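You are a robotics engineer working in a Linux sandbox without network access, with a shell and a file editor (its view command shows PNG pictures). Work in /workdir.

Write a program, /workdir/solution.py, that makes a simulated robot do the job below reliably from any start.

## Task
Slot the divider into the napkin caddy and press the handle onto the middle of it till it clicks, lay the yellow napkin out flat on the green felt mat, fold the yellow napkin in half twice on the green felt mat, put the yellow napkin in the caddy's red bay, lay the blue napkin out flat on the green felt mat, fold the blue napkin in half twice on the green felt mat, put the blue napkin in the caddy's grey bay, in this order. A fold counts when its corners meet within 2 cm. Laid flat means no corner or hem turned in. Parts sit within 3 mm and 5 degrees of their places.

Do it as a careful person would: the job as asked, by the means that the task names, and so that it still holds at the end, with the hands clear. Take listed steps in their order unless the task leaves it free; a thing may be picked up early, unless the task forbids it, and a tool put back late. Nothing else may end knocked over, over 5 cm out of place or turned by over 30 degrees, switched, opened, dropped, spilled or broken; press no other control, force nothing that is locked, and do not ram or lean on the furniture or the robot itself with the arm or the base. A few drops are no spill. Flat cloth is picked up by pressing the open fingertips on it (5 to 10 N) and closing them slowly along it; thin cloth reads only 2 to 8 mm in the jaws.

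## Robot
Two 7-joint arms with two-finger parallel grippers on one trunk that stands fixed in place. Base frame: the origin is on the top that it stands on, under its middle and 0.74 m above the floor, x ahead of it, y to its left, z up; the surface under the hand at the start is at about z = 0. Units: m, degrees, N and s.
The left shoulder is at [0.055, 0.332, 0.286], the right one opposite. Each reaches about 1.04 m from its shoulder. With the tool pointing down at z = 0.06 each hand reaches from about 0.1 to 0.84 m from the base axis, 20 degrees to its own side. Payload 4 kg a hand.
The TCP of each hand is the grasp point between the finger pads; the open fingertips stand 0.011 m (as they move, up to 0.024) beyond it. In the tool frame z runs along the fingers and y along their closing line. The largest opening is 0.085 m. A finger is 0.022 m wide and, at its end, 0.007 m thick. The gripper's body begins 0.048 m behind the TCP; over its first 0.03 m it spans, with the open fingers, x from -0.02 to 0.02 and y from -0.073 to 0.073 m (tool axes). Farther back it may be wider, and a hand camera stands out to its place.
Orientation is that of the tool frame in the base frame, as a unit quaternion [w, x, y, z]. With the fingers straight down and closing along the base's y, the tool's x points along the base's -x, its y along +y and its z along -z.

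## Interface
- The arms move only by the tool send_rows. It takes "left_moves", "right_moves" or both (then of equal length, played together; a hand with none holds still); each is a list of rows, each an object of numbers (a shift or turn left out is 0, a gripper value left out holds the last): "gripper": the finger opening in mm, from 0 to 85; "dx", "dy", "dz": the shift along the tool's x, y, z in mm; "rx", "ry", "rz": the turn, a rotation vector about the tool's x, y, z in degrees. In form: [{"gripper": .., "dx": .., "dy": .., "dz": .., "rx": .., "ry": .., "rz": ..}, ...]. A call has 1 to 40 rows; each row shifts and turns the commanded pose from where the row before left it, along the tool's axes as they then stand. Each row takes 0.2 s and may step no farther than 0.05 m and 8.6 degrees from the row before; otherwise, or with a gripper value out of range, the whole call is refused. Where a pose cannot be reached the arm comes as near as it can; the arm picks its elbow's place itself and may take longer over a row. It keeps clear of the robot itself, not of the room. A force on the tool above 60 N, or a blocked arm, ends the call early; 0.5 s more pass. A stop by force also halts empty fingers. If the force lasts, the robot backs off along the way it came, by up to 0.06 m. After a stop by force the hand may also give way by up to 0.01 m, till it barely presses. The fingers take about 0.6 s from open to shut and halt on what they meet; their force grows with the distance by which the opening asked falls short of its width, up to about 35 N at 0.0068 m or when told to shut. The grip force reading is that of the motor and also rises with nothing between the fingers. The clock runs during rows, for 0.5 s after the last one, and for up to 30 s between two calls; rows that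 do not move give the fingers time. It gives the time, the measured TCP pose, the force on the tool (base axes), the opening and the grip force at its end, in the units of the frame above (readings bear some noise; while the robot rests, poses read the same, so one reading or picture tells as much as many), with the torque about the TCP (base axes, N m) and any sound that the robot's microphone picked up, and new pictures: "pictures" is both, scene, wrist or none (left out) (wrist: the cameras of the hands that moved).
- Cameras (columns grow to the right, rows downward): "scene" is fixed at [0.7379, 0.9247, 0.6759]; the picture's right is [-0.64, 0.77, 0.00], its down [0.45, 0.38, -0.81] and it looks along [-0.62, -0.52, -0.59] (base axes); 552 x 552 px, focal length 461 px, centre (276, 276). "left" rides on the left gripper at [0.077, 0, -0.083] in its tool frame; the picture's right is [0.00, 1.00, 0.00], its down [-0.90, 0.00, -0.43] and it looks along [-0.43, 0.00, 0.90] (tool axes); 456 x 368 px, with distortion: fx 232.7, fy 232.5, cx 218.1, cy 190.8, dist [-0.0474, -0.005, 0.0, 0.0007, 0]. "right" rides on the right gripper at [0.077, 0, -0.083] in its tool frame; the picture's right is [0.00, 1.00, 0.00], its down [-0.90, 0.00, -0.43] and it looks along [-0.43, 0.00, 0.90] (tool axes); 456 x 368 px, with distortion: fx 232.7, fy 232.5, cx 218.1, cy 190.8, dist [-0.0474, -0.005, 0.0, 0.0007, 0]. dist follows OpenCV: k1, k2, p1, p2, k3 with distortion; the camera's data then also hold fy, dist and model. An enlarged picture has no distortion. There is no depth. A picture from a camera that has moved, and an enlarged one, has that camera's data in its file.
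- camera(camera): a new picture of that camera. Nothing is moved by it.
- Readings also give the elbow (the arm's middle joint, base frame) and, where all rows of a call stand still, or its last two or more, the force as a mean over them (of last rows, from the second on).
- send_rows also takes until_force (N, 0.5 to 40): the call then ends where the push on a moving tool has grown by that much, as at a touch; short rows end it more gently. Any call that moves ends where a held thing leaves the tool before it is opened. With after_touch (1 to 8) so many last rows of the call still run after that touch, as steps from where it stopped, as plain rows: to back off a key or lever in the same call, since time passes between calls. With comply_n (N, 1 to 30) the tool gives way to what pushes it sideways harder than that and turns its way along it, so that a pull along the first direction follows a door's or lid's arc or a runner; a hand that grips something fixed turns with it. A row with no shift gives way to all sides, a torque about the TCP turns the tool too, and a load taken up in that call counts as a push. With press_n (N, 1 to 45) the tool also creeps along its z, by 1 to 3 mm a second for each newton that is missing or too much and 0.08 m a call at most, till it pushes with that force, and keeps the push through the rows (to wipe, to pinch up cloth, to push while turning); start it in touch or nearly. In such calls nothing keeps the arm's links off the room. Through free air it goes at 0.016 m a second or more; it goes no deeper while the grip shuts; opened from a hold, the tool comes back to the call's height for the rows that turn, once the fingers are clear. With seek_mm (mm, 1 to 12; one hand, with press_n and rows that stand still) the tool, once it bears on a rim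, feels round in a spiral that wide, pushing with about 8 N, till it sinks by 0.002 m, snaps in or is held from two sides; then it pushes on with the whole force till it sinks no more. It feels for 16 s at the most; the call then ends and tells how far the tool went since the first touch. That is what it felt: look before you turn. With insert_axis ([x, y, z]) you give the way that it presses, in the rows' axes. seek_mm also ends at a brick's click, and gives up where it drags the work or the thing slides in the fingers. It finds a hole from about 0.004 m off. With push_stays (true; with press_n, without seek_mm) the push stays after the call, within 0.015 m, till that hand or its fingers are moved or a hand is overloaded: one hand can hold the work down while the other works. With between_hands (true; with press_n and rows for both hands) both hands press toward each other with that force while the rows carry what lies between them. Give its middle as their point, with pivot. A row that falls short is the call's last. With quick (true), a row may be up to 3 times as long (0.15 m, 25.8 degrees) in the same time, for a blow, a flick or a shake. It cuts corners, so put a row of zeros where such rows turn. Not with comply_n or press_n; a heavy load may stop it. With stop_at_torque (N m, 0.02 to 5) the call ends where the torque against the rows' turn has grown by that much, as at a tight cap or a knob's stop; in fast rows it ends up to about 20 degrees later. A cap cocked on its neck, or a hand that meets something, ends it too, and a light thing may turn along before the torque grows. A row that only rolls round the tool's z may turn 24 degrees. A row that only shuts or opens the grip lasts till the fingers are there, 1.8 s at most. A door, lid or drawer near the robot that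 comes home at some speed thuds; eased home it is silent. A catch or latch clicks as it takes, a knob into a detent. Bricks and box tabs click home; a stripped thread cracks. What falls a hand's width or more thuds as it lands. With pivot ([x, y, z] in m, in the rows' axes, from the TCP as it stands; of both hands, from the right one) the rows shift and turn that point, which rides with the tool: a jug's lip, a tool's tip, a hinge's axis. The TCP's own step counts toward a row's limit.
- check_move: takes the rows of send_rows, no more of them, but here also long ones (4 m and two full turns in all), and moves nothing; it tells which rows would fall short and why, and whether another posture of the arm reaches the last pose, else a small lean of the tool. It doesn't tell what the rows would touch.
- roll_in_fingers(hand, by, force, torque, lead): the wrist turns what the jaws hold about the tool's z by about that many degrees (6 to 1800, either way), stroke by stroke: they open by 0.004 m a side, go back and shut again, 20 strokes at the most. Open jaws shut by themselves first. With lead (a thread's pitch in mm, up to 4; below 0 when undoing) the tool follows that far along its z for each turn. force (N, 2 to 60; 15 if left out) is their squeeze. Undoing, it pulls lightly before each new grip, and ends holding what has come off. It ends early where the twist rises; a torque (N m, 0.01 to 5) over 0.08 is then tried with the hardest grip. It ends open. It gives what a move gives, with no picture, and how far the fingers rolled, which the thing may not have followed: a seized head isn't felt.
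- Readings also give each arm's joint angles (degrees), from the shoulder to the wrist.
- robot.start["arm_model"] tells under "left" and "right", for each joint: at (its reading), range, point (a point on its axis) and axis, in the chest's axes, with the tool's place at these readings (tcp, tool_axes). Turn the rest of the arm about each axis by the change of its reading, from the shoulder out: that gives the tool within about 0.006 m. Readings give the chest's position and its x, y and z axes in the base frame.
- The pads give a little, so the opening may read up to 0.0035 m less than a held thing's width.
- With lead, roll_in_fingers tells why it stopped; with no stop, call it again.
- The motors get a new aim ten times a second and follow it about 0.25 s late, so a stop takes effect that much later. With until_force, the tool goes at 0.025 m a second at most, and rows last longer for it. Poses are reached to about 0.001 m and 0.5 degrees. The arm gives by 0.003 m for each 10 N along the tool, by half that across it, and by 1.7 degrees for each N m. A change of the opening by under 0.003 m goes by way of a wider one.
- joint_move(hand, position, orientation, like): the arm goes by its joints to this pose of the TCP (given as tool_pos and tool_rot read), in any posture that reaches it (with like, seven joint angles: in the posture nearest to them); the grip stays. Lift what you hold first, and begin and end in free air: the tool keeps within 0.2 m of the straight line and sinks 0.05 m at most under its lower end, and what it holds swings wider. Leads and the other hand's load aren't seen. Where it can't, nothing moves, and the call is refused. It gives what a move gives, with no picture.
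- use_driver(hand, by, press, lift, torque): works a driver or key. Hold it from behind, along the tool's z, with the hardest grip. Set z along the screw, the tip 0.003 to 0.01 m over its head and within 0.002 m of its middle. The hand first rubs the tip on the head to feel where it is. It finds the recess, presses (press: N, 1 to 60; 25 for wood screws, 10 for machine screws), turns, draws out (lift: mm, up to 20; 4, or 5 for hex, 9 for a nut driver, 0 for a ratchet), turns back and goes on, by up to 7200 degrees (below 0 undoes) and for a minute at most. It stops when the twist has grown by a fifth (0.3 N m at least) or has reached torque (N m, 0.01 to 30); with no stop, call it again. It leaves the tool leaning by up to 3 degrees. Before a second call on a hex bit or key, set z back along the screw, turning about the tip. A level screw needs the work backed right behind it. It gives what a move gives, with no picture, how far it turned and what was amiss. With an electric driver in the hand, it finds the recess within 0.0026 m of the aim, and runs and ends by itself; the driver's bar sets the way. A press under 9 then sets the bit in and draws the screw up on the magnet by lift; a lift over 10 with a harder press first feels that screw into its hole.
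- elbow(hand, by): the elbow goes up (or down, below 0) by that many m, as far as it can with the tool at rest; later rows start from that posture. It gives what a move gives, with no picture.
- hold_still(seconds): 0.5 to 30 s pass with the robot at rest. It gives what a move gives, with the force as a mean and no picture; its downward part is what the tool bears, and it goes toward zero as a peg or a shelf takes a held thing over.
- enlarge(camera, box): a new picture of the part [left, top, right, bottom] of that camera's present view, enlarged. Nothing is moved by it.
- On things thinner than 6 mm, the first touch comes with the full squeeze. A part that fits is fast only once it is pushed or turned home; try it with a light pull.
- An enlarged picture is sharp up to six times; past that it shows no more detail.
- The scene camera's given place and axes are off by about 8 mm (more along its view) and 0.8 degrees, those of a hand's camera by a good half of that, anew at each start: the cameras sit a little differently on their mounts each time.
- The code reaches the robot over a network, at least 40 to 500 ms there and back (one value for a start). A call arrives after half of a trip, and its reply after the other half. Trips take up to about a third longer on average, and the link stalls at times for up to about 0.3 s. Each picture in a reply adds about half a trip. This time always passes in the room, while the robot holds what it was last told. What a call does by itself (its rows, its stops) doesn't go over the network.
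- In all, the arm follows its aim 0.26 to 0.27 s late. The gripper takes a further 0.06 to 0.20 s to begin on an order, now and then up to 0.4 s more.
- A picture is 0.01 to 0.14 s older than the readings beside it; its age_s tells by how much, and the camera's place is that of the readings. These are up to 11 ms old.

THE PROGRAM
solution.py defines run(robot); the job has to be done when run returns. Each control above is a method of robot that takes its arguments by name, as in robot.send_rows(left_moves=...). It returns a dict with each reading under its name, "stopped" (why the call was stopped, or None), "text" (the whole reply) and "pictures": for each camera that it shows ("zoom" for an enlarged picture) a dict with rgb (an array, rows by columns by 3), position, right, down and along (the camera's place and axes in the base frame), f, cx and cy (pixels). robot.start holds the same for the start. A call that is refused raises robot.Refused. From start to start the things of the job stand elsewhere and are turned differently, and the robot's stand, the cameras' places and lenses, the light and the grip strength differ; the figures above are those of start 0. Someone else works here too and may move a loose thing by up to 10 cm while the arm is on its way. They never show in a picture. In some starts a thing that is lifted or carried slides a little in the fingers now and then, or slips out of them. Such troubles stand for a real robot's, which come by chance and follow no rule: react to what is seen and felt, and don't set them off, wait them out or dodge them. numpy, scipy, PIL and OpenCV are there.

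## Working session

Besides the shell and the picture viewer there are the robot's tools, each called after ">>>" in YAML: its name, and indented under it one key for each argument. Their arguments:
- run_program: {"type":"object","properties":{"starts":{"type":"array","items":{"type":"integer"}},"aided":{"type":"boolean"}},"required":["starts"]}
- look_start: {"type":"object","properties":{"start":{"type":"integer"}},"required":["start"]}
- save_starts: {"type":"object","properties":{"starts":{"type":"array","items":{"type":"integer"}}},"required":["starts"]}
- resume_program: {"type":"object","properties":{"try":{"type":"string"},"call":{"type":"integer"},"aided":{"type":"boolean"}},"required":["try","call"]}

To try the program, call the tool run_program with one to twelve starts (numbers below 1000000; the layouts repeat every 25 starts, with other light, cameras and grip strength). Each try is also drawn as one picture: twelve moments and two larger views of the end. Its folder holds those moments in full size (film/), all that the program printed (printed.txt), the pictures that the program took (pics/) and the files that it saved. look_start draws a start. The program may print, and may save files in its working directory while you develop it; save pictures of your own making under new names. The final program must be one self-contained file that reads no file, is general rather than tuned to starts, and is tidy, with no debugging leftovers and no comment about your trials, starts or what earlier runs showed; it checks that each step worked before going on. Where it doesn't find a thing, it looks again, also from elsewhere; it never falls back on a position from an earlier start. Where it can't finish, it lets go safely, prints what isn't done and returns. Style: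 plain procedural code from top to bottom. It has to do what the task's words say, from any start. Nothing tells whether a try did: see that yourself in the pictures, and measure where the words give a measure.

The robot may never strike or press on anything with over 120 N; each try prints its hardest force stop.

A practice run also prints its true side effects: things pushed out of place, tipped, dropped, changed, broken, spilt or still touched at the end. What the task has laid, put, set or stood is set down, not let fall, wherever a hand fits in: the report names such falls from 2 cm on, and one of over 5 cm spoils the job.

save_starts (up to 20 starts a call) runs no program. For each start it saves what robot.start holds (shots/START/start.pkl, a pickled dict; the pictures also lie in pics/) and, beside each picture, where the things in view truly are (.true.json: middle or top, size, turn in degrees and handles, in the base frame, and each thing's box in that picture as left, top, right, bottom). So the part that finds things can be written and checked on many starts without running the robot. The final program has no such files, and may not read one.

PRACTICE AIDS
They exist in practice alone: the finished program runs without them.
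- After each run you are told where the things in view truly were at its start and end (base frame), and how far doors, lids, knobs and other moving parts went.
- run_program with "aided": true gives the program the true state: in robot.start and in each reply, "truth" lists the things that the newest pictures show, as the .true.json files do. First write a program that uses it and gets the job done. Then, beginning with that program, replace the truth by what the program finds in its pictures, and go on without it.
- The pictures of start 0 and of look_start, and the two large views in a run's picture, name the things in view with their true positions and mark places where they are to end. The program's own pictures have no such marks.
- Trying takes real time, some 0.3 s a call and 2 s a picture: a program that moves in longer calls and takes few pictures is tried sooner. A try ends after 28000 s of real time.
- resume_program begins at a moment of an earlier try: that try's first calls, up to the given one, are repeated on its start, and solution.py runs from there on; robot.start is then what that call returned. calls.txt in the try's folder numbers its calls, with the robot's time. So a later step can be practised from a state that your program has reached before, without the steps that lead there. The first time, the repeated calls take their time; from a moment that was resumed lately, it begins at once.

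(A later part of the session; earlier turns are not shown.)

```bash
cd /workdir; cat src/50_cloth.py
```

```text
# ---------------------------------------------------------------- seeing a napkin

CELL = 0.001
SIDE = 0.275
# The pale stripes: their pitch, how far they are off the napkin's middle, and the mean distance of the first from the hem.
STRIPE_PITCH, STRIPES_OFF, FIRST_STRIPE = 0.05, 0.0028, 0.038
CORNERS = np.array([[1, 1], [-1, 1], [-1, -1], [1, -1]])
NAPKINS = ("yellow", "blue")


def beyond_mat(points):
    """How far points lie beyond the mat's edge; below 0 they are on it."""
    middle, axes = STATE["mat"]
    return (np.abs((np.asarray(points)[..., :2] - middle[:2]) @ axes[:2, :2]) - MAT_HALF[:2]).max(-1)


def hull_mask(view, points, grid):
    """Which cells of a level grid lie behind the convex body round these points, as seen by a camera."""
    return sample(dict(view, free=outline_mask(view, points)), grid)[1]


def napkin_in(view, colour, middle, half=0.3, z=MAT_TOP + 0.002, within=None):
    """The napkin as seen from above: picture, mask and outline (anticlockwise, a point each mm), or None.

    It is sought between the points given as within, or else outside the caddy.
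    """
    grid = level_grid(middle, half, z, CELL)
    rgb, seen = sample(view, grid)
    caddy = np.concatenate([corners_of(box[:2], box[2] + 0.003) for box in STATE["obstacles"]])
    seen &= ~hull_mask(view, caddy, grid) if within is None else hull_mask(view, within, grid)
    smooth = cv2.GaussianBlur(rgb, (0, 0), 0.8)
    dyed = opened(coloured(smooth, colour) & seen, 1)
    body = largest(opened(closed(dyed, 5), 3))
    if body.sum() < 2500:
        return None
    near = cv2.dilate(body.astype(np.uint8), disc(8)) > 0
    mask = closed(dyed & near, 5)
    felt = opened(coloured(smooth, "felt") & seen, 2)
    if felt.sum() > 500:
        on_mat = beyond_mat(grid) < -0.004
        light = on_mat & near & seen & (smooth[..., 0] > 1.7 * np.median(smooth[felt][:, 0])) & closed(mask, 12)
        mask = (mask & ~on_mat) | closed((dyed & near) | light, 2)
    mask = ndimage.binary_fill_holes(largest(opened(mask, 1)))
    contour = max(cv2.findContours(mask.astype(np.uint8), cv2.RETR_EXTERNAL, cv2.CHAIN_APPROX_NONE)[0], key=len)[::-1, 0]
    line = ndimage.gaussian_filter1d(grid[contour[:, 1], contour[:, 0], :2], 1.2, axis=0, mode="wrap")
    length = np.r_[0, np.cumsum(np.linalg.norm(np.diff(line, axis=0), axis=1))]
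    outline = np.stack([np.interp(np.arange(0, length[-1], CELL), length, c) for c in line.T], 1)
    tint = np.subtract(*chroma(smooth))
    hidden = cv2.erode(seen.astype(np.uint8), disc(3), borderValue=0) == 0
    others = opened(coloured(smooth, NAPKINS[colour == "yellow"]) | coloured(smooth, "teal"), 3) & seen
    return {"rgb": rgb, "mask": mask, "origin": grid[0, 0, :2], "outline": outline, "middle": grid[mask][:, :2].mean(0),
            "area": mask.sum() * CELL ** 2, "hidden": hidden, "whole": (mask & hidden).sum() < 12, "view": view,
            "paleness": 1 - tint / np.median(tint[mask]), "others": grid[others][::20, :2]}


def cell_of(napkin, xy):
    return np.clip(np.round((np.asarray(xy) - napkin["origin"]) / CELL).astype(int), 0, len(napkin["mask"]) - 1)


def value_at(napkin, name, xy):
    cell = cell_of(napkin, xy)
    return napkin[name][cell[..., 1], cell[..., 0]]


def inward_at(napkin, point):
    """The way from a point of the outline into the cloth."""
    cloth = napkin["origin"] + 2 * CELL * np.argwhere(napkin["mask"][::2, ::2])[:, ::-1]
    return unit(cloth[np.linalg.norm(cloth - point, axis=1) < 0.04].mean(0) - point)


def tips_of(napkin):
    """The outline's convex points, each with its chance of being one of the napkin's own corners.

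    The stripes keep farther from a corner than from any other point of the hem.
    """
    line = napkin["outline"]

    def bend(span):
        ahead, behind = np.roll(line, -span, 0) - line, line - np.roll(line, span, 0)
        return wrap(np.degrees(np.arctan2(ahead[:, 1], ahead[:, 0]) - np.arctan2(behind[:, 1], behind[:, 0])))

    inner = cv2.erode(napkin["mask"].astype(np.uint8), disc(4)) > 0
    stripes = napkin["origin"] + CELL * np.argwhere(inner & (napkin["paleness"] > 0.3))[:, ::-1]
    sharp = bend(6) + bend(16)
    tips = []
    for i in np.flatnonzero((sharp == ndimage.maximum_filter1d(sharp, 21, mode="wrap")) & (sharp > 55)):
        sides = [unit(line[(i + 24 * way) % len(line)] - line[(i + 4 * way) % len(line)]) for way in (1, -1)]
        angle = np.degrees(np.arccos(np.clip(sides[0] @ sides[1], -1, 1)))
        plain = np.linalg.norm(stripes - line[i], axis=1).min(initial=0.04)
        chance = np.interp(plain, (0.018, 0.027), (0.15, 0.65)) * np.interp(sharp[i], (70, 140), (0.15, 1))
        inward = inward_at(napkin, line[i])
        # Fingers that stand half on the mat's edge get a poor hold.
        grasps = [line[i] + (np.interp(angle, (50, 80), (0.031, 0.025)) + more) * inward for more in (0, 0.006, 0.012, 0.018)]
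        grasp = min(grasps, key=lambda point: -0.002 < beyond_mat(point) < 0.016)
        if not value_at(napkin, "hidden", line[i]):
            tips.append({"at": line[i], "index": i, "inward": inward, "angle": angle, "score": chance, "grasp": grasp})
    return tips


def look_at_napkin(colour, near=None):
    """Look down on the napkin with the hand that is better placed; search for it if it is not near the given point."""
    middle, yaw, looks = STATE["mat"][0][:2], 0, 0
    for lookout in middle + np.array([[0, -0.2], [0, -0.2], [0.05, 0], [0.05, -0.4], [-0.15, -0.3], [0.05, 0.1], [0.05, 0]]):
        if near is None:
            travel(REST, grip=85)
            napkin = napkin_in(snapshot("scene"), colour, middle - (0.1, 0.15), 0.38)
            near = lookout if napkin is None else napkin["middle"]
        hand = "left" if near[1] > 0.27 else "right"
        napkin = napkin_in(look_down(hand, near, 0.46 if hand == "left" else 0.38, yaw), colour, near)
        if napkin is None:
            near = None
            continue
        low, high, looks = napkin["outline"].min(0) - 0.02, napkin["outline"].max(0) + 0.02, looks + 1
        if napkin["whole"] or looks > 1:
            box = [[x, y, 0] for x in (low[0], high[0]) for y in (low[1], high[1])]
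            return napkin_in(close_up(hand, box), colour, (low + high) / 2) or napkin
        near, yaw = (low + high) / 2, 90 * (high - low)[::-1].argmax() * (-1 if hand == "left" else 1)
    raise Setback(f"the {colour} napkin is not in sight")


def rise_at(napkin, point):
    """How far the cloth near a point stands up above the rest of it, as its weave shifts in a second picture from aside."""
    hand, inward, turns = napkin["view"]["camera"], heading(napkin["middle"] - point), np.arange(-180, 180, 45)
    move({hand: [easiest(hand, [present(hand) + np.r_[0.06 * toward(inward + by), 0, 0, 0, 0] for by in turns], np.abs(turns) / 90)]}, settle=4)
    views = napkin["view"], close_up(hand, square_round(point + 0.095 * toward(inward), 0.095, 0))
    dev_log("STEREO", views[0]["id"], views[1]["id"], point.tolist())  # DEV
    return 0.0
```

```bash
cd /workdir; cat src/10_core.py
```

```text
"""Assemble the napkin caddy, then spread, fold and stow the yellow and the blue napkin.

Lengths are in m and angles in degrees, in the robot's base frame. A hand's "stance" is
[x, y, z, yaw, lean_x, lean_y]: the place of its shut fingertips, the heading of its camera side,
and how far the fingers lean from straight down toward x and y. A "pose" is (TCP, rotation matrix).
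"""
import cv2
import numpy as np
from scipy import ndimage
from scipy.optimize import least_squares
from scipy.spatial.distance import pdist
from scipy.spatial.transform import Rotation

HANDS = ("left", "right")
CAMERAS = ("left", "right", "scene")
OTHER = {"left": "right", "right": "left"}
UPPER_ARM, FOREARM, WRIST_TO_TCP, TCP_TO_TIP = 0.4208, 0.3143, 0.3095, 0.024
GIVE = np.array([0.00015, 0.00015, 0.0003])
CAMERA_AT = np.array([0.077, 0.0, -0.083])
CAMERA_AXES = np.array([[0, 1, 0], [-0.903, 0, -0.4296], [-0.4296, 0, 0.903]])
REST = {"left": np.array([0.2, 0.72, 0.22, 0, 0, 0]), "right": np.array([0.35, -0.1, 0.22, 60, 0, 0])}
# Balls that cover a hand: x, y, z in the tool frame, and radius.
HAND_BALLS = np.array([
    [0, 0, 0.005, 0.022], [0, 0.02, -0.02, 0.026], [0, -0.02, -0.02, 0.026],
    [0, 0.042, -0.057, 0.028], [0, -0.042, -0.057, 0.028], [0, 0, -0.11, 0.046], [-0.032, 0, -0.09, 0.03],
    [0.079, 0, -0.089, 0.027], [0.06, 0.025, -0.14, 0.029], [0.06, -0.025, -0.14, 0.029],
    [0, 0, -0.16, 0.043], [0, 0, -0.21, 0.043], [0, 0, -0.26, 0.048], [0, 0, -0.31, 0.058]])
UP = np.array([0.0, 0.0, 1.0])
MAT_TOP = 0.003

# The robot, its last reply, the poses it was last told, and what has been measured so far.
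STATE = {}


class Setback(Exception):
    """A step did not work out; the caller looks again or gives up."""


# ---------------------------------------------------------------- geometry

def unit(vector):
    return np.asarray(vector, float) / max(np.linalg.norm(vector), 1e-12)


def heading(vector):
    return float(np.degrees(np.arctan2(vector[1], vector[0])))


def toward(angle):
    return np.array([np.cos(np.radians(angle)), np.sin(np.radians(angle))])


def wrap(angle, period=360):
    return (angle + period / 2) % period - period / 2


def turn(axes, angles):
    return Rotation.from_euler(axes, angles, degrees=True).as_matrix()


def joined(pose, inner):
    """The pose that is given as inner in the axes of pose."""
    return pose[0] + pose[1] @ inner[0], pose[1] @ inner[1]


def inverse(pose):
    return -pose[1].T @ pose[0], pose[1].T


def stance(xy, z, yaw, lean=(0, 0)):
    return np.array([xy[0], xy[1], z, yaw, lean[0], lean[1]], float)


def at_height(s, z):
    return np.r_[s[:2], z, s[3:]]


def pose_of(stances):
    s = np.asarray(stances, float)
    zero = np.zeros(s.shape[:-1])
    lean = Rotation.from_rotvec(np.stack([s[..., 5], -s[..., 4], zero], -1), degrees=True)
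    yaw = Rotation.from_rotvec(np.stack([zero, zero, s[..., 3]], -1), degrees=True)
    rot = (lean * yaw).as_matrix() * [1, -1, -1]
    return s[..., :3] - TCP_TO_TIP * rot[..., 2], rot


def stance_of(pose):
    pos, rot = pose
    lean = unit(rot[:2, 2]) * np.degrees(np.arccos(np.clip(-rot[2, 2], -1, 1)))
    upright = Rotation.from_rotvec([-lean[1], lean[0], 0], degrees=True).as_matrix() @ rot
    return np.r_[pos + TCP_TO_TIP * rot[:, 2], heading(upright[:, 0]), lean]


def drawn_back(s, by):
    """A stance shifted back along the fingers."""
    return np.r_[s[:3] - by * pose_of(s)[1][:, 2], s[3:]]


# ---------------------------------------------------------------- model of the arms

def solve_arm(hand, pos, rot):
    """Elbow-up joint angles (without the third joint), elbows and wrists for arrays of poses."""
    shoulder = STATE["shoulder"][hand]
    wrist = pos - WRIST_TO_TCP * rot[:, :, 2]
    w = wrist - shoulder
    azimuth = np.arctan2(w[:, 1], w[:, 0])
    bend = np.arccos(np.clip(((w ** 2).sum(1) - UPPER_ARM ** 2 - FOREARM ** 2) / (2 * UPPER_ARM * FOREARM), -1, 1))
    pitch = (np.arctan2(np.hypot(w[:, 0], w[:, 1]), w[:, 2])
             - np.arctan2(FOREARM * np.sin(bend), UPPER_ARM + FOREARM * np.cos(bend)))
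    elbow = shoulder + UPPER_ARM * np.c_[np.sin(pitch) * np.cos(azimuth), np.sin(pitch) * np.sin(azimuth), np.cos(pitch)]
    m = Rotation.from_euler("ZY", np.c_[azimuth, pitch + bend]).inv().as_matrix() @ rot * [-1, -1, 1]
    joints = np.c_[azimuth, pitch, bend, np.arctan2(m[:, 1, 2], m[:, 0, 2]),
                   np.arccos(np.clip(m[:, 2, 2], -1, 1)), np.arctan2(m[:, 2, 1], -m[:, 2, 0])]
    return np.degrees(joints), elbow, wrist


def poses_of_joints(hand, joints):
    upper = turn("ZY", joints[:, :2])
    fore = turn("ZY", np.c_[joints[:, 0], joints[:, 1] + joints[:, 2]])
    rot = fore @ turn("ZYZ", joints[:, 3:]) * [-1, -1, 1]
    reach = UPPER_ARM * upper[:, :, 2] + FOREARM * fore[:, :, 2] + WRIST_TO_TCP * rot[:, :, 2]
    return STATE["shoulder"][hand] + reach, rot


def joints_at(hand, pose):
    return solve_arm(hand, pose[0][None], pose[1][None])[0][0]


def distance_to(points, boxes):
    return np.min([np.ones(points.shape[:-1])] + [np.linalg.norm(np.maximum(np.abs((points - middle) @ axes) - half, 0), axis=-1)
                                                  for middle, axes, half in boxes], 0)


def clearance(points):
    """How far points are from the caddy and what stands in it."""
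    return distance_to(points, STATE["obstacles"])


def arm_body(hand, pos, rot):
    """For arrays of poses: the balls that cover the arm (centres, radii), its ease, and its joint angles.

    Ease is the least margin to a joint's end, the robot's columns, the table and the caddy:
    below 0 a pose is out of the question, from 1 on it is comfortable.
    """
    pos, rot = np.reshape(pos, (-1, 3)), np.reshape(rot, (-1, 3, 3))
    q, elbow, wrist = solve_arm(hand, pos, rot)
    shoulder = STATE["shoulder"][hand]
    grip = pos[:, None] + np.einsum("nij,kj->nki", rot, HAND_BALLS[:, :3])
    links = [wrist + (elbow - wrist) * k for k in (0.2, 0.4, 0.6, 0.8, 1)]
    links += [elbow + (shoulder - elbow) * k for k in (0.2, 0.4, 0.6, 0.8)]
    centres = np.concatenate([grip, np.stack(links, 1)], 1)
    radii = np.r_[HAND_BALLS[:, 3], 0.05, 0.05, 0.05, 0.058, 0.068, 0.058, 0.055, 0.055, 0.06]
    outer, size = centres[:, :-5], radii[:-5]
    posts = [(s[:2], low, high, r) for s in STATE["shoulder"].values() for low, high, r in ((0, 0.3, 0.047), (0.27, 0.3, 0.066))]
    posts += [((0, 0), 0, 0.09, 0.05), ((-0.01, 0), 0, 2, 0.035)]
    gap, wide = np.full(len(pos), 1.0), size + 0.008 * (np.arange(len(size)) < 5)
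    for xy, low, high, radius in posts:
        beyond = outer[..., 2] - np.clip(outer[..., 2], low, high)
        gap = np.minimum(gap, (np.hypot(np.linalg.norm(outer[..., :2] - xy, axis=2), beyond) - wide - radius).min(1))
    over_table = np.linalg.norm(np.maximum(outer[..., ::2] - (STATE["front"], 0), 0), axis=-1)
    room = (np.minimum(over_table, clearance(outer)) - size)[:, 3:].min(1)
    ease = np.min([(q[:, 1] - 2) / 5, (143 - q[:, 2]) / 6, (q[:, 2] - 18) / 20, (135 - abs(q[:, 3])) / 40, (q[:, 4] - 5) / 14,
                   (113 - q[:, 4]) / 10, (168 - abs(q[:, 5])) / 25, (165 - abs(q[:, 0])) / 10,
                   (np.linalg.norm((wrist - shoulder)[:, :2], axis=1) - 0.14) / 0.06,
                   (gap - 0.014) / 0.016, (room - 0.002) / 0.01], 0)
    return centres, radii, ease, q


def gap_between(body, other):
    return (np.linalg.norm(body[0][:, :, None] - other[0][:, None], axis=3) - body[1][:, None] - other[1]).min((1, 2))


def ease_of(tracks):
    """The least ease along tracks of poses that are played together; a hand without a track holds still."""
    bodies = {hand: arm_body(hand, *tracks.get(hand, STATE["aim"][hand])) for hand in HANDS}
    if any(np.abs(np.diff(bodies[hand][3], axis=0)).max(initial=0) > 90 for hand in tracks):
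        return -1.0
    margins = [bodies[hand][2] for hand in tracks] + [(gap_between(*bodies.values()) - 0.008) / 0.025]
    # A track may begin in a tight spot as long as it gets no tighter.
    return min(m.min() if m[0] > 0.1 or len(m) == 1 else m.min() - m[0] + 0.1 for m in margins)


# ---------------------------------------------------------------- moving

def measured(hand):
    w, x, y, z = STATE["reply"][hand + "_tool_rot"]
    return np.array(STATE["reply"][hand + "_tool_pos"]), Rotation.from_quat([x, y, z, w]).as_matrix()


def opening(hand):
    return STATE["reply"][hand + "_grip_width"]


def force_on(hand):
    return np.array(STATE["reply"].get(hand + "_mean force", STATE["reply"][hand + "_contact_force"]))


def present(hand, near_yaw=0.0):
    s = stance_of(STATE["aim"][hand])
    s[3] = near_yaw + wrap(s[3] - near_yaw)
    return s


def send(rows, **options):
    """Send rows ({hand: list}). After a stop or a press, the hands' aims are where they have got to."""
    STATE["reply"] = STATE["robot"].send_rows(**{hand + "_moves": rows[hand] for hand in rows}, **options)
    STATE["heard"] += str(STATE["reply"].get("heard", ""))
    STATE["grip"].update({hand: row["gripper"] for hand in rows for row in rows[hand] if "gripper" in row})
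    if STATE["reply"]["stopped"] or "press_n" in options:
        for hand in rows:
            pos, rot = measured(hand)
            STATE["aim"][hand] = pos - rot @ (GIVE * (STATE["reply"][hand + "_contact_force"] @ rot)), rot
    return STATE["reply"]["stopped"]


def set_grip(hands, mm, wait=1):
    send({hand: [{"gripper": float(mm)}] + [{"dz": 0.0}] * wait for hand in hands})


def pause(hands, count=3):
    send({hand: [{"dz": 0.0}] * count for hand in hands})


def play(tracks, step=0.04, grip=None, settle=2, **options):
    """Follow finely sampled tracks of poses, easing in and out. Gives True if a touch ended the move.

    grip is an opening in mm, or a first and a last one.
    """
    cost = np.max([np.maximum(np.linalg.norm(np.diff(pos, axis=0), axis=1) / step,
                              Rotation.from_matrix(rot[:-1].transpose(0, 2, 1) @ rot[1:]).magnitude() / np.radians(7.5))
                   for pos, rot in tracks.values()], 0)
    progress = np.r_[0, np.cumsum(cost + 1e-9)]
    ramp = [0.25, 0.6] if step > 0.006 else []
    speeds = np.array(ramp + [1.0] * int(max(1, np.ceil(progress[-1] - 2 * sum(ramp)))) + ramp[::-1])
    marks = np.interp(np.cumsum(speeds) / speeds.sum() * progress[-1], progress, np.arange(len(progress)))
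    rows = {}
    for hand, (pos, rot) in tracks.items():
        p, r = STATE["aim"][hand]
        rows[hand] = []
        for mark in marks:
            i = min(int(mark), len(pos) - 2)
            p_next = pos[i] + (mark - i) * (pos[i + 1] - pos[i])
            r_next = rot[i] @ (Rotation.from_matrix(rot[i].T @ rot[i + 1]) ** (mark - i)).as_matrix()
            change = np.r_[r.T @ (p_next - p) * 1000, Rotation.from_matrix(r.T @ r_next).as_rotvec(degrees=True)]
            rows[hand].append(dict(zip(("dx", "dy", "dz", "rx", "ry", "rz"), change.tolist())))
            if grip is not None:
                rows[hand][-1]["gripper"] = round(float(np.interp(mark, (0, len(pos) - 1), np.resize(grip, 2))), 1)
            p, r = p_next, r_next
        rows[hand] += [{"dz": 0.0}] * settle
    for first in range(0, len(marks) + settle, 40):
        stopped = send({hand: rows[hand][first:first + 40] for hand in rows}, **options)
        if stopped and "until_force" in options and "as much as was asked" in stopped:
            return True
        if stopped and "left the tool" in stopped and all(STATE["grip"][hand] > 0 for hand in tracks):
            # Cloth that only lay against the open fingers has come away from them.
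            done = sum(np.linalg.norm(pos[:-1] - STATE["aim"][hand][0], axis=1) for hand, (pos, _) in tracks.items()).argmin()
            return play({hand: (pos[done:], rot[done:]) for hand, (pos, rot) in tracks.items()}, step, None, settle, **options)
        if stopped:
            raise Setback(stopped)
    for hand, (pos, rot) in tracks.items():
        if np.linalg.norm(measured(hand)[0] - pos[-1]) > (0.012 if settle else 0.025):
            STATE["aim"].update({moved: measured(moved) for moved in tracks})
            raise Setback(f"the {hand} hand fell short of its aim")
        p, r = measured(hand)
        trust = 0.3 if settle else 0.0
        STATE["aim"][hand] = pos[-1] + trust * (p - pos[-1]), rot[-1] @ (Rotation.from_matrix(rot[-1].T @ r) ** trust).as_matrix()
    return False


def track_through(stances, samples=12):
    stances = np.array(stances)
    marks = np.linspace(0, len(stances) - 1, samples * (len(stances) - 1) + 1)
    return pose_of(np.stack([np.interp(marks, np.arange(len(stances)), column) for column in stances.T], 1))


def move(ways, **options):
    """Go in straight lines through stances ({hand: list}), both hands in step."""
    tracks = {hand: track_through([present(hand, way[0][3]), *way]) for hand, way in ways.items()}
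    if ease_of(tracks) < -0.25:
        raise Setback("no clear way for the arms")
    return play(tracks, **options)


def shift(hands, offset, **options):
    return move({hand: [present(hand) + np.r_[offset, 0, 0, 0]] for hand in hands}, **options)


def travel(goals, **options):
    """Bring hands to stances through free air, by the joints, on a way that keeps the arms apart."""
    now = {hand: joints_at(hand, STATE["aim"][hand]) for hand in goals}
    end = {hand: joints_at(hand, pose_of(goals[hand])) for hand in goals}
    floor = {hand: min(present(hand)[2], goals[hand][2], 0.11) - 0.012 for hand in goals}
    routes = {}
    for hand in goals:
        a, b, rest = now[hand], end[hand], joints_at(hand, pose_of(REST[hand]))
        a_high, b_high = (joints_at(hand, pose_of(at_height(s, max(s[2], 0.17)))) for s in (present(hand), goals[hand]))
        routes[hand] = []
        for way in ([a, b], [a, a_high, b_high, b], [a, rest, rest, b]):
            for timing in ((0, 1), (0, 0.55), (0.45, 1)):
                marks = np.interp(np.linspace(0, 1, 97), timing, (0, len(way) - 1))
                track = poses_of_joints(hand, np.stack([np.interp(marks, range(len(way)), j) for j in np.array(way).T], 1))
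                tips = track[0] + TCP_TO_TIP * track[1][:, :, 2]
                if tips[:, 2].min() > floor[hand] and clearance(tips).min() > min(0.025, *(0.7 * clearance(tips[[0, -1]]))):
                    routes[hand].append(track)
    best, best_ease = None, 0.0
    for choice in sorted(np.ndindex(*[len(r) for r in routes.values()]), key=sum):
        tracks = {hand: routes[hand][i] for hand, i in zip(routes, choice)}
        ease = min(ease_of(tracks), 0.6)
        if ease > best_ease + (0.1 if best else 0):
            best, best_ease = tracks, ease
        if best_ease >= 0.5:
            break
    if best is None:
        raise Setback("no clear way for the arms")
    play(best, **options)
    for hand in goals:
        if np.linalg.norm(STATE["reply"][hand + "_elbow"] - solve_arm(hand, *best[hand])[1][-1]) > 0.11:
            STATE["reply"] = STATE["robot"].elbow(hand=hand, by=0.15)


def easiest(hand, stances, costs, other=None):
    """The stance that is cheapest and comfortable, with the other hand where it is or at the given stance."""
    body = arm_body(hand, *pose_of(stances))
    other_pose = STATE["aim"][OTHER[hand]] if other is None else pose_of(other)
    ease = np.minimum(body[2], (gap_between(body, arm_body(OTHER[hand], *other_pose)) - 0.008) / 0.025)
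    way = np.abs(body[3] - joints_at(hand, STATE["aim"][hand])).max(1)
    total = np.where(ease > 0.1, np.array(costs) + 2 * np.maximum(1 - ease, 0) + way / 300, np.inf)
    if not np.isfinite(total.min()):
        raise Setback(f"out of the {hand} hand's reach")
    return np.array(stances[int(total.argmin())])


def variants(wanted, slack):
    """Stances near a wanted one, with their departures from it and what these cost.

    slack tells how many degrees matter little: of twist, of lean about the closing line, and of lean along it.
    """
    steps = [np.linspace(-2, 2, count) if amount else [0] for amount, count in zip(slack, (5, 11, 7))]
    units = np.array(np.meshgrid(*steps)).reshape(3, -1).T
    away = units * slack
    yaw = wanted[3] + away[:, 0]
    lean = wanted[4:] + away[:, 1:2] * toward(yaw).T + away[:, 2:] * toward(yaw + 90).T
    stances = np.c_[np.tile(wanted[:3], (len(away), 1)), yaw, lean]
    if wanted[2] <= MAT_TOP:
        # On the table it is the fingertips' lower edge, not their middle, that has to be at the place.
        across = pose_of(stances)[1][:, :, 0]
        stances[:, :3] += 0.009 * np.clip(across[:, 2:] / 0.17, -1, 1) * across
    return stances, away, (units ** 2).sum(1)


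def cheapest_chain(stages, extra):
    """One variant from each stage, so that their costs and the changes between them add up to the least."""
    total, pointers = stages[0]["cost"] + extra[0], []
    for stage, more in zip(stages[1:], extra[1:]):
        through = total[:, None] + stage["change"]
        pointers.append(through.argmin(0))
        total = through.min(0) + stage["cost"] + more
    chain = [int(total.argmin())]
    for pointer in pointers[::-1]:
        chain.insert(0, int(pointer[chain[0]]))
    return chain, total.min()


def fit_ways(wanted, slacks, flips=(0, 180)):
    """Twist and lean the wanted stances ({hand: list}) till the arms can pass through them in step.

    A flip turns a hand about its fingers for the whole way; a hand without stances is at rest.
    Gives the cost and the ways, or (inf, None).
    """
    def strain(ease):
        return 3 * np.clip(1 - ease, 0, 1) ** 2 + 30 * np.maximum(0.2 - ease, 0)

    def stages_of(hand, flip):
        stages = []
        for s, slack in zip(wanted[hand], slacks):
            stances, away, cost = variants(s + [0, 0, 0, flip, 0, 0], slack)
            centres, radii, ease, joints = arm_body(hand, *pose_of(stances))
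            for body in resting:
                ease = np.minimum(ease, (gap_between((centres, radii), body) - 0.008) / 0.025)
            keep = ease >= min(0, ease.max())
            stage = {"stances": stances[keep], "away": away[keep], "joints": joints[keep], "body": (centres[keep], radii),
                     "cost": (cost + strain(ease))[keep]}
            if stages:
                stage["change"] = (((stages[-1]["away"][:, None] - stage["away"]) / 25) ** 2).sum(2) + (
                    np.abs(stages[-1]["joints"][:, None] - stage["joints"]).max(2) / 70) ** 4
            stages.append(stage)
        return stages

    resting = [arm_body(hand, *pose_of(REST[hand])) for hand in HANDS if hand not in wanted]
    options = {hand: [stages_of(hand, flip) for flip in flips] for hand in wanted}
    best = np.inf, None
    for choice in np.ndindex(*[len(flips)] * len(wanted)):
        stages = {hand: options[hand][i] for hand, i in zip(wanted, choice)}
        chains = {hand: cheapest_chain(stages[hand], [0] * len(slacks)) for hand in wanted}
        if sum(cost for _, cost in chains.values()) > best[0]:
            continue
        for hand, weight in zip(HANDS * 3, (0.03, 0.1, 0.3, 1, 1, 1)) if len(wanted) == 2 else ():
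            others = [(stage["body"][0][i:i + 1], stage["body"][1]) for stage, i in zip(stages[OTHER[hand]], chains[OTHER[hand]][0])]
            chains[hand] = cheapest_chain(stages[hand], [weight * strain((gap_between(stage["body"], other) - 0.008) / 0.025)
                                                         for stage, other in zip(stages[hand], others)])
        ways = {hand: [stage["stances"][i] for stage, i in zip(stages[hand], chains[hand][0])] for hand in wanted}
        cost = sum(cost for _, cost in chains.values())
        bodies = [arm_body(hand, *track_through(way, 6)) for hand, way in ways.items()]
        if cost < best[0] and min(body[2].min() for body in bodies) > -0.1 and gap_between(*bodies, *resting).min() > 0.008:
            best = cost, ways
    return best
```

```bash
cd /workdir; cat src/60_spread.py
```

```text
# ---------------------------------------------------------------- laying a napkin out flat

PINCH_MM = 44
LAYING_SLACK = [(18, 22, 22)] * 4 + [(18, 22, 18)] * 2


def stages(ways, first, last=None):
    return {hand: way[first:last] for hand, way in ways.items()}


def press_down(hands, press):
    for _ in range(5):
        send({hand: [{"dz": 0.0}] * 3 for hand in hands}, press_n=press)
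        if all(STATE["reply"][hand + "_contact_force"][2] > 0.6 * press for hand in hands):
            return
    raise Setback("the fingertips felt no table")


def touch_down(ways, width, press):
    """Come down from the second stance of each way to the first, and press there; a hand without a way keeps aside."""
    travel({hand: ways[hand][1] if hand in ways else REST[hand] for hand in HANDS}, grip=width, settle=0)
    move({hand: [way[0] + np.r_[up * UP, 0, 0, 0] for up in (0.03, 0.003)] for hand, way in ways.items()}, step=0.02, settle=1)
    press_down(ways, press)


def check_hold(hands):
    for hand in hands:
        if not 0.0006 < opening(hand) < 0.02:
            raise Setback(f"the {hand} hand has no cloth")


def pinch(ways, width=PINCH_MM):
    """Press the open fingertips on the cloth and shut them along it; a hand that gets too little tries again, wider and harder."""
    def shut(hands, mm, press):
        rows = [{"gripper": float(left)} for left in np.linspace(mm, 0, round(mm / 12) + 1)[1:]] + [{"dz": 0.0}]
        if send(dict.fromkeys(hands, rows), press_n=press):
            send(dict.fromkeys(hands, rows[-2:]), press_n=press)

    touch_down(ways, width, 6)
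    shut(ways, width, 6)
    empty = [hand for hand in ways if opening(hand) < 0.0014]
    if empty:
        dev_log("NOTE", "again", *[opening(h) for h in empty])  # DEV
        set_grip(empty, 10, 0)
        shift(empty, 0.015 * UP, step=0.005, grip=(10, width + 12))
        move({hand: [ways[hand][0] + np.r_[0.002 * UP, 0, 0, 0]] for hand in empty}, step=0.005, settle=1)
        press_down(empty, 9)
        shut(empty, width + 12, 9)
    check_hold(ways)


def let_go(ways, width=28):
    """Open a little and leave the cloth by these ways."""
    set_grip(ways, width)
    move(ways, step=0.018, settle=0)


def flat_middle():
    """Where the flat napkin's middle belongs: on the mat, and with its corners clear of the left column."""
    mat, column = STATE["mat"][0], STATE["shoulder"]["left"]
    return np.array([max(mat[0] + 0.015, column[0] + 0.19), np.clip(column[1] + 0.058, mat[1] - 0.033, mat[1])])


def laying_stances(span, way, skew, yaws):
    """Both hands' stances from holding the cloth up to leaving it, drawn along x (way: +1 or -1) over the mat."""
    mat, home = STATE["mat"][0], flat_middle()
    depth = np.interp(span, (0.25, 0.3), (0.25, 0.22))
    if way < 0:
        start, end, low = STATE["front"] + 0.032, max(home[0] - 0.105, mat[0] + 0.165 - depth), depth - 0.03
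    else:
        start, end, low = home[0] - 0.095, STATE["front"] - 0.021, depth - 0.002
    y = home[1] - 0.005 - max(0, 0.122 - span / 2)
    path = ((start, depth + 0.04), (start, low), ((start + end) / 2, low / 2 + 0.015 * way), (end - way * 0.04, 0.03), (end, 0.012), (end + 0.005, 0.08))
    return {hand: [stance((x + max(0, sign * skew), y + sign * np.sqrt(span ** 2 - skew ** 2) / 2), z, yaws[hand]) for x, z in path]
            for hand, sign in (("left", 1), ("right", -1))}


def plan_pair(points, body, skew, flawed):
    """The ways on which two hands pinch these points (left, right), lift the napkin and lay it down; skew sets the left ahead.

    A flawed napkin is turned over, so that what was tucked under comes to lie on top.
    """
    line, middle = points[0] - points[1], np.mean(points, 0)
    swing, span = wrap(90 - np.degrees(skew / 0.3) - heading(line)), np.linalg.norm(line) - 0.012
    if abs(swing) > 115 or span < 0.09:
        return np.inf, None
    by_front = (body - middle) @ toward(heading(line) - 90) < 0
    way = 1 if skew == 0 and by_front != flawed else -1
    wanted = laying_stances(span, way, skew, dict.fromkeys(HANDS, heading(line) + swing))
    hang = (wanted["left"][0] + wanted["right"][0])[:2] / 2
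    for hand, point, sign in zip(HANDS, points, (1, -1)):
        wanted[hand][:0] = [stance(point, MAT_TOP, heading(line))] + [
            stance(middle + k * (hang - middle) + sign * span / 2 * toward(heading(line) + k * swing), z, heading(line) + k * swing)
            for k, z in ((0, 0.09), (0.45, 0.24))]
    cost, ways = fit_ways(wanted, [(10, 18, 0), (12, 20, 10), (18, 22, 22)] + LAYING_SLACK)
    return cost + abs(swing) / 60, lambda: spread_by_pair(ways, way, skew, flawed)


def spread_by_pair(ways, way, skew, tug):
    """Lift the napkin by two points, draw it taut (with a tug, to free a caught hem) and lay it down. Gives its middle and the way it trails."""
    pinch(ways)
    move(stages(ways, 1, 4), step=0.03)
    check_hold(HANDS)
    line = (present("left") - present("right"))[:3]
    slack = (0.3 if skew or tug else 0.245) - np.linalg.norm(line)
    if slack > 0.02 and abs(force_on("left")[1] - force_on("right")[1]) < 3:
        shift(["left"], slack * unit(line), step=0.0025, until_force=4.5 if tug else 2, settle=0)
        span = np.linalg.norm((present("left") - present("right"))[:3]) - 0.008
        ways = fit_ways(laying_stances(span, way, skew, {hand: ways[hand][3][3] for hand in HANDS}), LAYING_SLACK, (0,))[1] or ways
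    dev_snap("hang", np.r_[(ways["left"][-6] + ways["right"][-6])[:2] / 2, 0.16], 0.2)  # DEV
    check_hold(HANDS)
    move(stages(ways, -6, -1), step=0.025)
    check_hold(HANDS)
    let_go(stages(ways, -1))
    return (ways["left"][-2] + ways["right"][-2])[:2] / 2 - (0.11 * way, 0), np.array([-way, 0])


def plan_trail(hand, tip):
    """The way on which one hand lifts the napkin clear by a tip and trails it out."""
    grasp, mat, sign = stance(tip["grasp"], MAT_TOP, heading(tip["inward"])), STATE["mat"][0], 1 if hand == "left" else -1
    end = np.array([mat[0] / 2 + 0.19, mat[1] - 0.07 + sign * 0.2])
    twist = np.clip(wrap(-90 * sign - grasp[3]), -70, 70)
    wanted = [grasp, at_height(grasp, 0.12)] + [stance(end - (0, sign * back), z, grasp[3] + twist)
                                                for back, z in ((0.2, 0.36), (0.4, 0.36), (0.21, 0.17), (0.05, 0.025), (0, 0.012), (0, 0.08))]
    cost, ways = fit_ways({hand: wanted}, [(20, 20, 0), (25, 20, 20)] + [(40, 30, 30)] * 3 + [(40, 20, 20)] * 3)
    return cost, lambda: trail(ways, end, np.array([0, -sign]))


def trail(ways, end, back):
    """Gives the napkin's middle and the way it trails."""
    pinch(ways)
    move(stages(ways, 1, 4), step=0.035, settle=3)
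    check_hold(ways)
    move(stages(ways, 4, -1), step=0.03)
    check_hold(ways)
    let_go(stages(ways, -1))
    return end + 0.17 * back, back


def moves_for(napkin, tips, spot, tangled):
    """The moves that may open the napkin further: their worth, the points they pinch, and their planners.

    Trailed by any tip, a heap ends in one of its own corners. Laid down by the far end and a point
    beside that corner, it shows a whole hem in one layer. Laid down by that hem, it lies open.
    Where a spot is given, the hem that is nearest to it is worth most. A tangle is pulled apart by its ends.
    """
    line, body, moves = napkin["outline"], napkin["middle"], []

    def pair(worth, a, b, skew):
        flawed = tangled or spot is not None
        worth *= 1 if spot is None else np.interp(np.linalg.norm((a + b) / 2 - spot), (0.06, 0.2), (5, 1))
        moves.append((worth, [a, b], [lambda: plan_pair([a, b], body, skew, flawed), lambda: plan_pair([b, a], body, -skew, flawed)]))

    for tip in tips:
        moves.append((0.2 * tip["score"], [tip["grasp"]], [lambda hand=hand, tip=tip: plan_trail(hand, tip) for hand in HANDS]))
        far = max(tips, key=lambda other: np.linalg.norm(other["at"] - tip["at"]))
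        axis = far["at"] - tip["at"]
        pair(tangled * np.interp(np.linalg.norm(axis), (0.15, 0.26), (0.2, 0.25)), tip["grasp"], far["grasp"], 0.04)
        for side in (1, -1):
            beside = line[(tip["index"] + side * 75) % len(line)]
            aside = abs((beside - tip["at"]) @ toward(heading(axis) + 90))
            worth = tip["score"] * np.interp(np.linalg.norm(axis), (0.26, 0.31), (0, 1)) * np.interp(aside, (0.015, 0.06), (0.2, 0.35))
            worth *= napkin["area"] < 0.8 * SIDE ** 2
            pair(worth, beside + 0.016 * inward_at(napkin, beside) + 0.008 * unit(axis), far["grasp"], 0.06)
        for other in tips:
            hem, chord = np.roll(line, -tip["index"], 0)[:(other["index"] - tip["index"]) % len(line)], other["at"] - tip["at"]
            worth = np.interp(np.linalg.norm(chord), (0.205, 0.255, 0.283, 0.3), (0, 1, 1, 0))
            worth *= np.interp(np.abs((hem - tip["at"]) @ toward(heading(chord) + 90)).max(initial=0), (0.018, 0.04), (1, 0))
            worth *= np.interp([tip["angle"], other["angle"]], (52, 74, 115, 150), (0, 1, 1, 0.5)).prod()
            pair(1.3 * worth * np.sqrt(tip["score"] * other["score"]), tip["grasp"], other["grasp"], 0)
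    return moves


def open_up(napkin, memory, spot):
    """Make the most promising move that is within reach."""
    tips = tips_of(napkin)
    if tips and memory["trailed"] is not None:
        max(tips, key=lambda tip: tip["at"] @ memory["trailed"])["score"] = 1.0
    for tip in tips:
        inside = np.minimum(tip["grasp"], (STATE["front"] - 0.015, np.inf))
        if tip["grasp"][0] - inside[0] < 0.02 and value_at(napkin, "mask", inside):
            tip["grasp"] = inside

    def free(point):
        return (clearance(np.r_[point, 0]) > 0.035 and point[0] < STATE["front"] - 0.013
                and np.linalg.norm(napkin["others"] - point, axis=1).min(initial=1) > 0.033)

    def repeats(points):
        return sum(len(tried) == len(points) and np.abs(np.subtract(tried, points)).max() < 0.025 for tried in memory["tried"][-3:])

    tangled = [len(points) for points in memory["tried"][-2:]] == [1, 1] and np.ptp(napkin["outline"], axis=0).max() < 0.28
    moves = [(worth * 0.4 ** repeats(points), points, planners)
             for worth, points, planners in moves_for(napkin, tips, spot, tangled) if worth > 0 and all(map(free, points))]
    for worth, points, planners in sorted(moves, key=lambda entry: -entry[0])[:14]:
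        cost, act = min((planner() for planner in planners), key=lambda plan: plan[0])
        dev_log("choice", worth, points, cost)  # DEV
        if cost < 60:
            dev_napkin("pick", napkin, DEV["colour"], points, tips)  # DEV
            memory["tried"].append(points)
            near, trailed = act()
            memory.update(near=near, trailed=trailed, slides=0)
            return
    raise Setback("no tip of the napkin is within reach")


def square_round_napkin(napkin):
    """The square, maybe a little skew, that the napkin would fill if it lay flat, and how far and where the cloth falls short of it.

    Its corners go anticlockwise from the one ahead on the left.
    """
    line = napkin["outline"][::4]

    def axes_of(x):
        return toward(500 * x[2:] + (0, 90)).T

    def misses(x):
        beyond = np.abs((line - x[:2]) @ np.linalg.inv(axes_of(x))).max(1) - SIDE / 2
        return np.r_[beyond, np.repeat(np.maximum(beyond, 0), 3), np.repeat(max(abs(x[2] - x[3]) - 0.006, 0), len(line))]

    middle, _, angle = cv2.minAreaRect((line * 1000).astype(np.float32))
    x = least_squares(misses, np.r_[np.array(middle) / 1000, [wrap(angle, 90) / 500] * 2], loss="soft_l1", f_scale=0.002).x
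    square = x[:2] + SIDE / 2 * CORNERS @ axes_of(x)
    rim = np.linspace(square, np.roll(square, -1, 0), 20).reshape(-1, 2)
    gaps = np.linalg.norm(rim[:, None] - np.r_[napkin["outline"], napkin["others"]], axis=2).min(1)
    bare = (gaps > 0.7 * gaps.max()) & (np.linalg.norm(rim - rim[gaps.argmax()], axis=1) < 0.08)
    return square, gaps.max(), rim[bare].mean(0)


def plan_slide(paths, yaws, slack=(40, 20, 15)):
    stops = ((0, 0.06), (0, MAT_TOP), (1, MAT_TOP), (1, 0.06))
    return min((fit_ways({hand: [stance(path[i], z, yaw) for i, z in stops] for hand, path in paths.items()}, [slack] * 4)
                for yaw in yaws), key=lambda plan: plan[0])


def slide(plans, press, holding=None):
    """Press the fingertips down and draw them along the table, by the cheapest of these plans; one hand may be holding still."""
    cost, ways = min(plans, key=lambda plan: plan[0])
    dev_log("slide", cost, press)  # DEV
    if ways is None:
        raise Setback("that part of the napkin is out of reach")
    touch_down({hand: way[1::-1] for hand, way in ways.items()}, 0, press)
    if holding:
        send({holding: [{"dz": 0.0}] * 4}, press_n=3 * press, push_stays=True)
    move({hand: [present(hand, way[1][3]) + way[2] - way[1]] for hand, way in ways.items() if hand != holding},
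         step=0.007, press_n=press, settle=0)
    move(stages(ways, 3), step=0.02, settle=0)


def well_inside(napkin, point):
    """The place nearest to a point where the shut fingertips stand wholly on the cloth and over the table."""
    inner = cv2.erode(napkin["mask"].astype(np.uint8), cv2.getStructuringElement(cv2.MORPH_ELLIPSE, (37, 27)))
    inner = napkin["origin"] + CELL * np.argwhere(inner)[:, ::-1]
    inner = inner[inner[:, 0] < STATE["front"] - 0.018]
    return inner[np.linalg.norm(inner - point, axis=1).argmin()]


def stroke_out(napkin, bare):
    """Hold the napkin down with one hand, and with the other stroke a turned-in flap out toward the place that it leaves bare."""
    crease = napkin["outline"][np.linalg.norm(napkin["outline"] - bare, axis=1).argmin()]
    out = -inward_at(napkin, crease)
    path = crease - (0.008 + 0.5 * np.linalg.norm(bare - crease)) * out, bare + 0.025 * out
    hand, sign = ("left", 1) if bare[1] > napkin["middle"][1] else ("right", -1)
    hold = well_inside(napkin, crease - 0.07 * out - (0, sign * 0.16))
    dev_napkin("stroke", napkin, DEV["colour"], [*path, hold], [])  # DEV
    slide([plan_slide({hand: path, OTHER[hand]: (hold, hold)}, heading(out) + np.array([90, 0]))], 3, OTHER[hand])


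def smooth(napkin, square):
    """Draw the napkin to or fro by two corners, spreading them: wrinkles come out, and what is tucked under rolls out behind."""
    home = flat_middle()
    stops = {-1: home[0] - SIDE / 2 + 0.016, 1: STATE["front"] - 0.018}
    way = 1 if square[:, 0].mean() < (stops[1] + stops[-1]) / 2 else -1
    starts = [well_inside(napkin, square[np.argmax(square @ (way, sign))]) for sign in (1, -1)]
    span = np.linalg.norm(starts[0] - starts[1])
    span += np.clip(0.6 * (SIDE - 0.023 - span), 0, 0.03)
    dev_napkin("slide", napkin, DEV["colour"], [*square, *starts], [])  # DEV
    side = home[1] - SIDE / 2 + 0.013
    slide([plan_slide({"left": (starts[0], (stops[way], side + span)), "right": (starts[1], (stops[way], side))}, (0, 90))], 3.5)


def flatten_once(napkin, memory):
    """Give the napkin's corners if it lies flat on the mat, or else make one move toward that."""
    square, gap, bare = square_round_napkin(napkin)
    share = napkin["area"] / SIDE ** 2
    dev_log("share", share, "gap", gap, "off", beyond_mat(square).max(), "whole", napkin["whole"])  # DEV
    slides, on_mat = memory["slides"], beyond_mat(square).max() < 0.012
    if gap < np.interp(slides, (1, 4), (0.008, 0.009)) and share > 0.93 and on_mat and slides:
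        dev_napkin("flat", napkin, DEV["colour"], square, [])  # DEV
        return square
    if gap > 0.075 or share < 0.62 or slides >= (6 if gap < 0.012 else 5 if gap < 0.045 else 3) + (not on_mat):
        # A flaw that sliding has not cured is lifted by the hem beside it and by the hem across from it, in turn.
        beside = 2 * square.mean(0) - bare if memory["lifts"] % 2 else bare
        memory["lifts"] += slides > 0
        open_up(napkin, memory, beside if slides and share > 0.78 else None)
        return None
    memory.update(slides=slides + 1, trailed=None, near=flat_middle() + (0.02, 0))
    if slides in (2, 3) and 0.009 < gap < 0.045 and flat_middle()[0] - SIDE / 2 + 0.012 < bare[0] < STATE["front"] - 0.016:
        memory["slides"] = 4
        stroke_out(napkin, bare)
    else:
        smooth(napkin, square)
    return None
```

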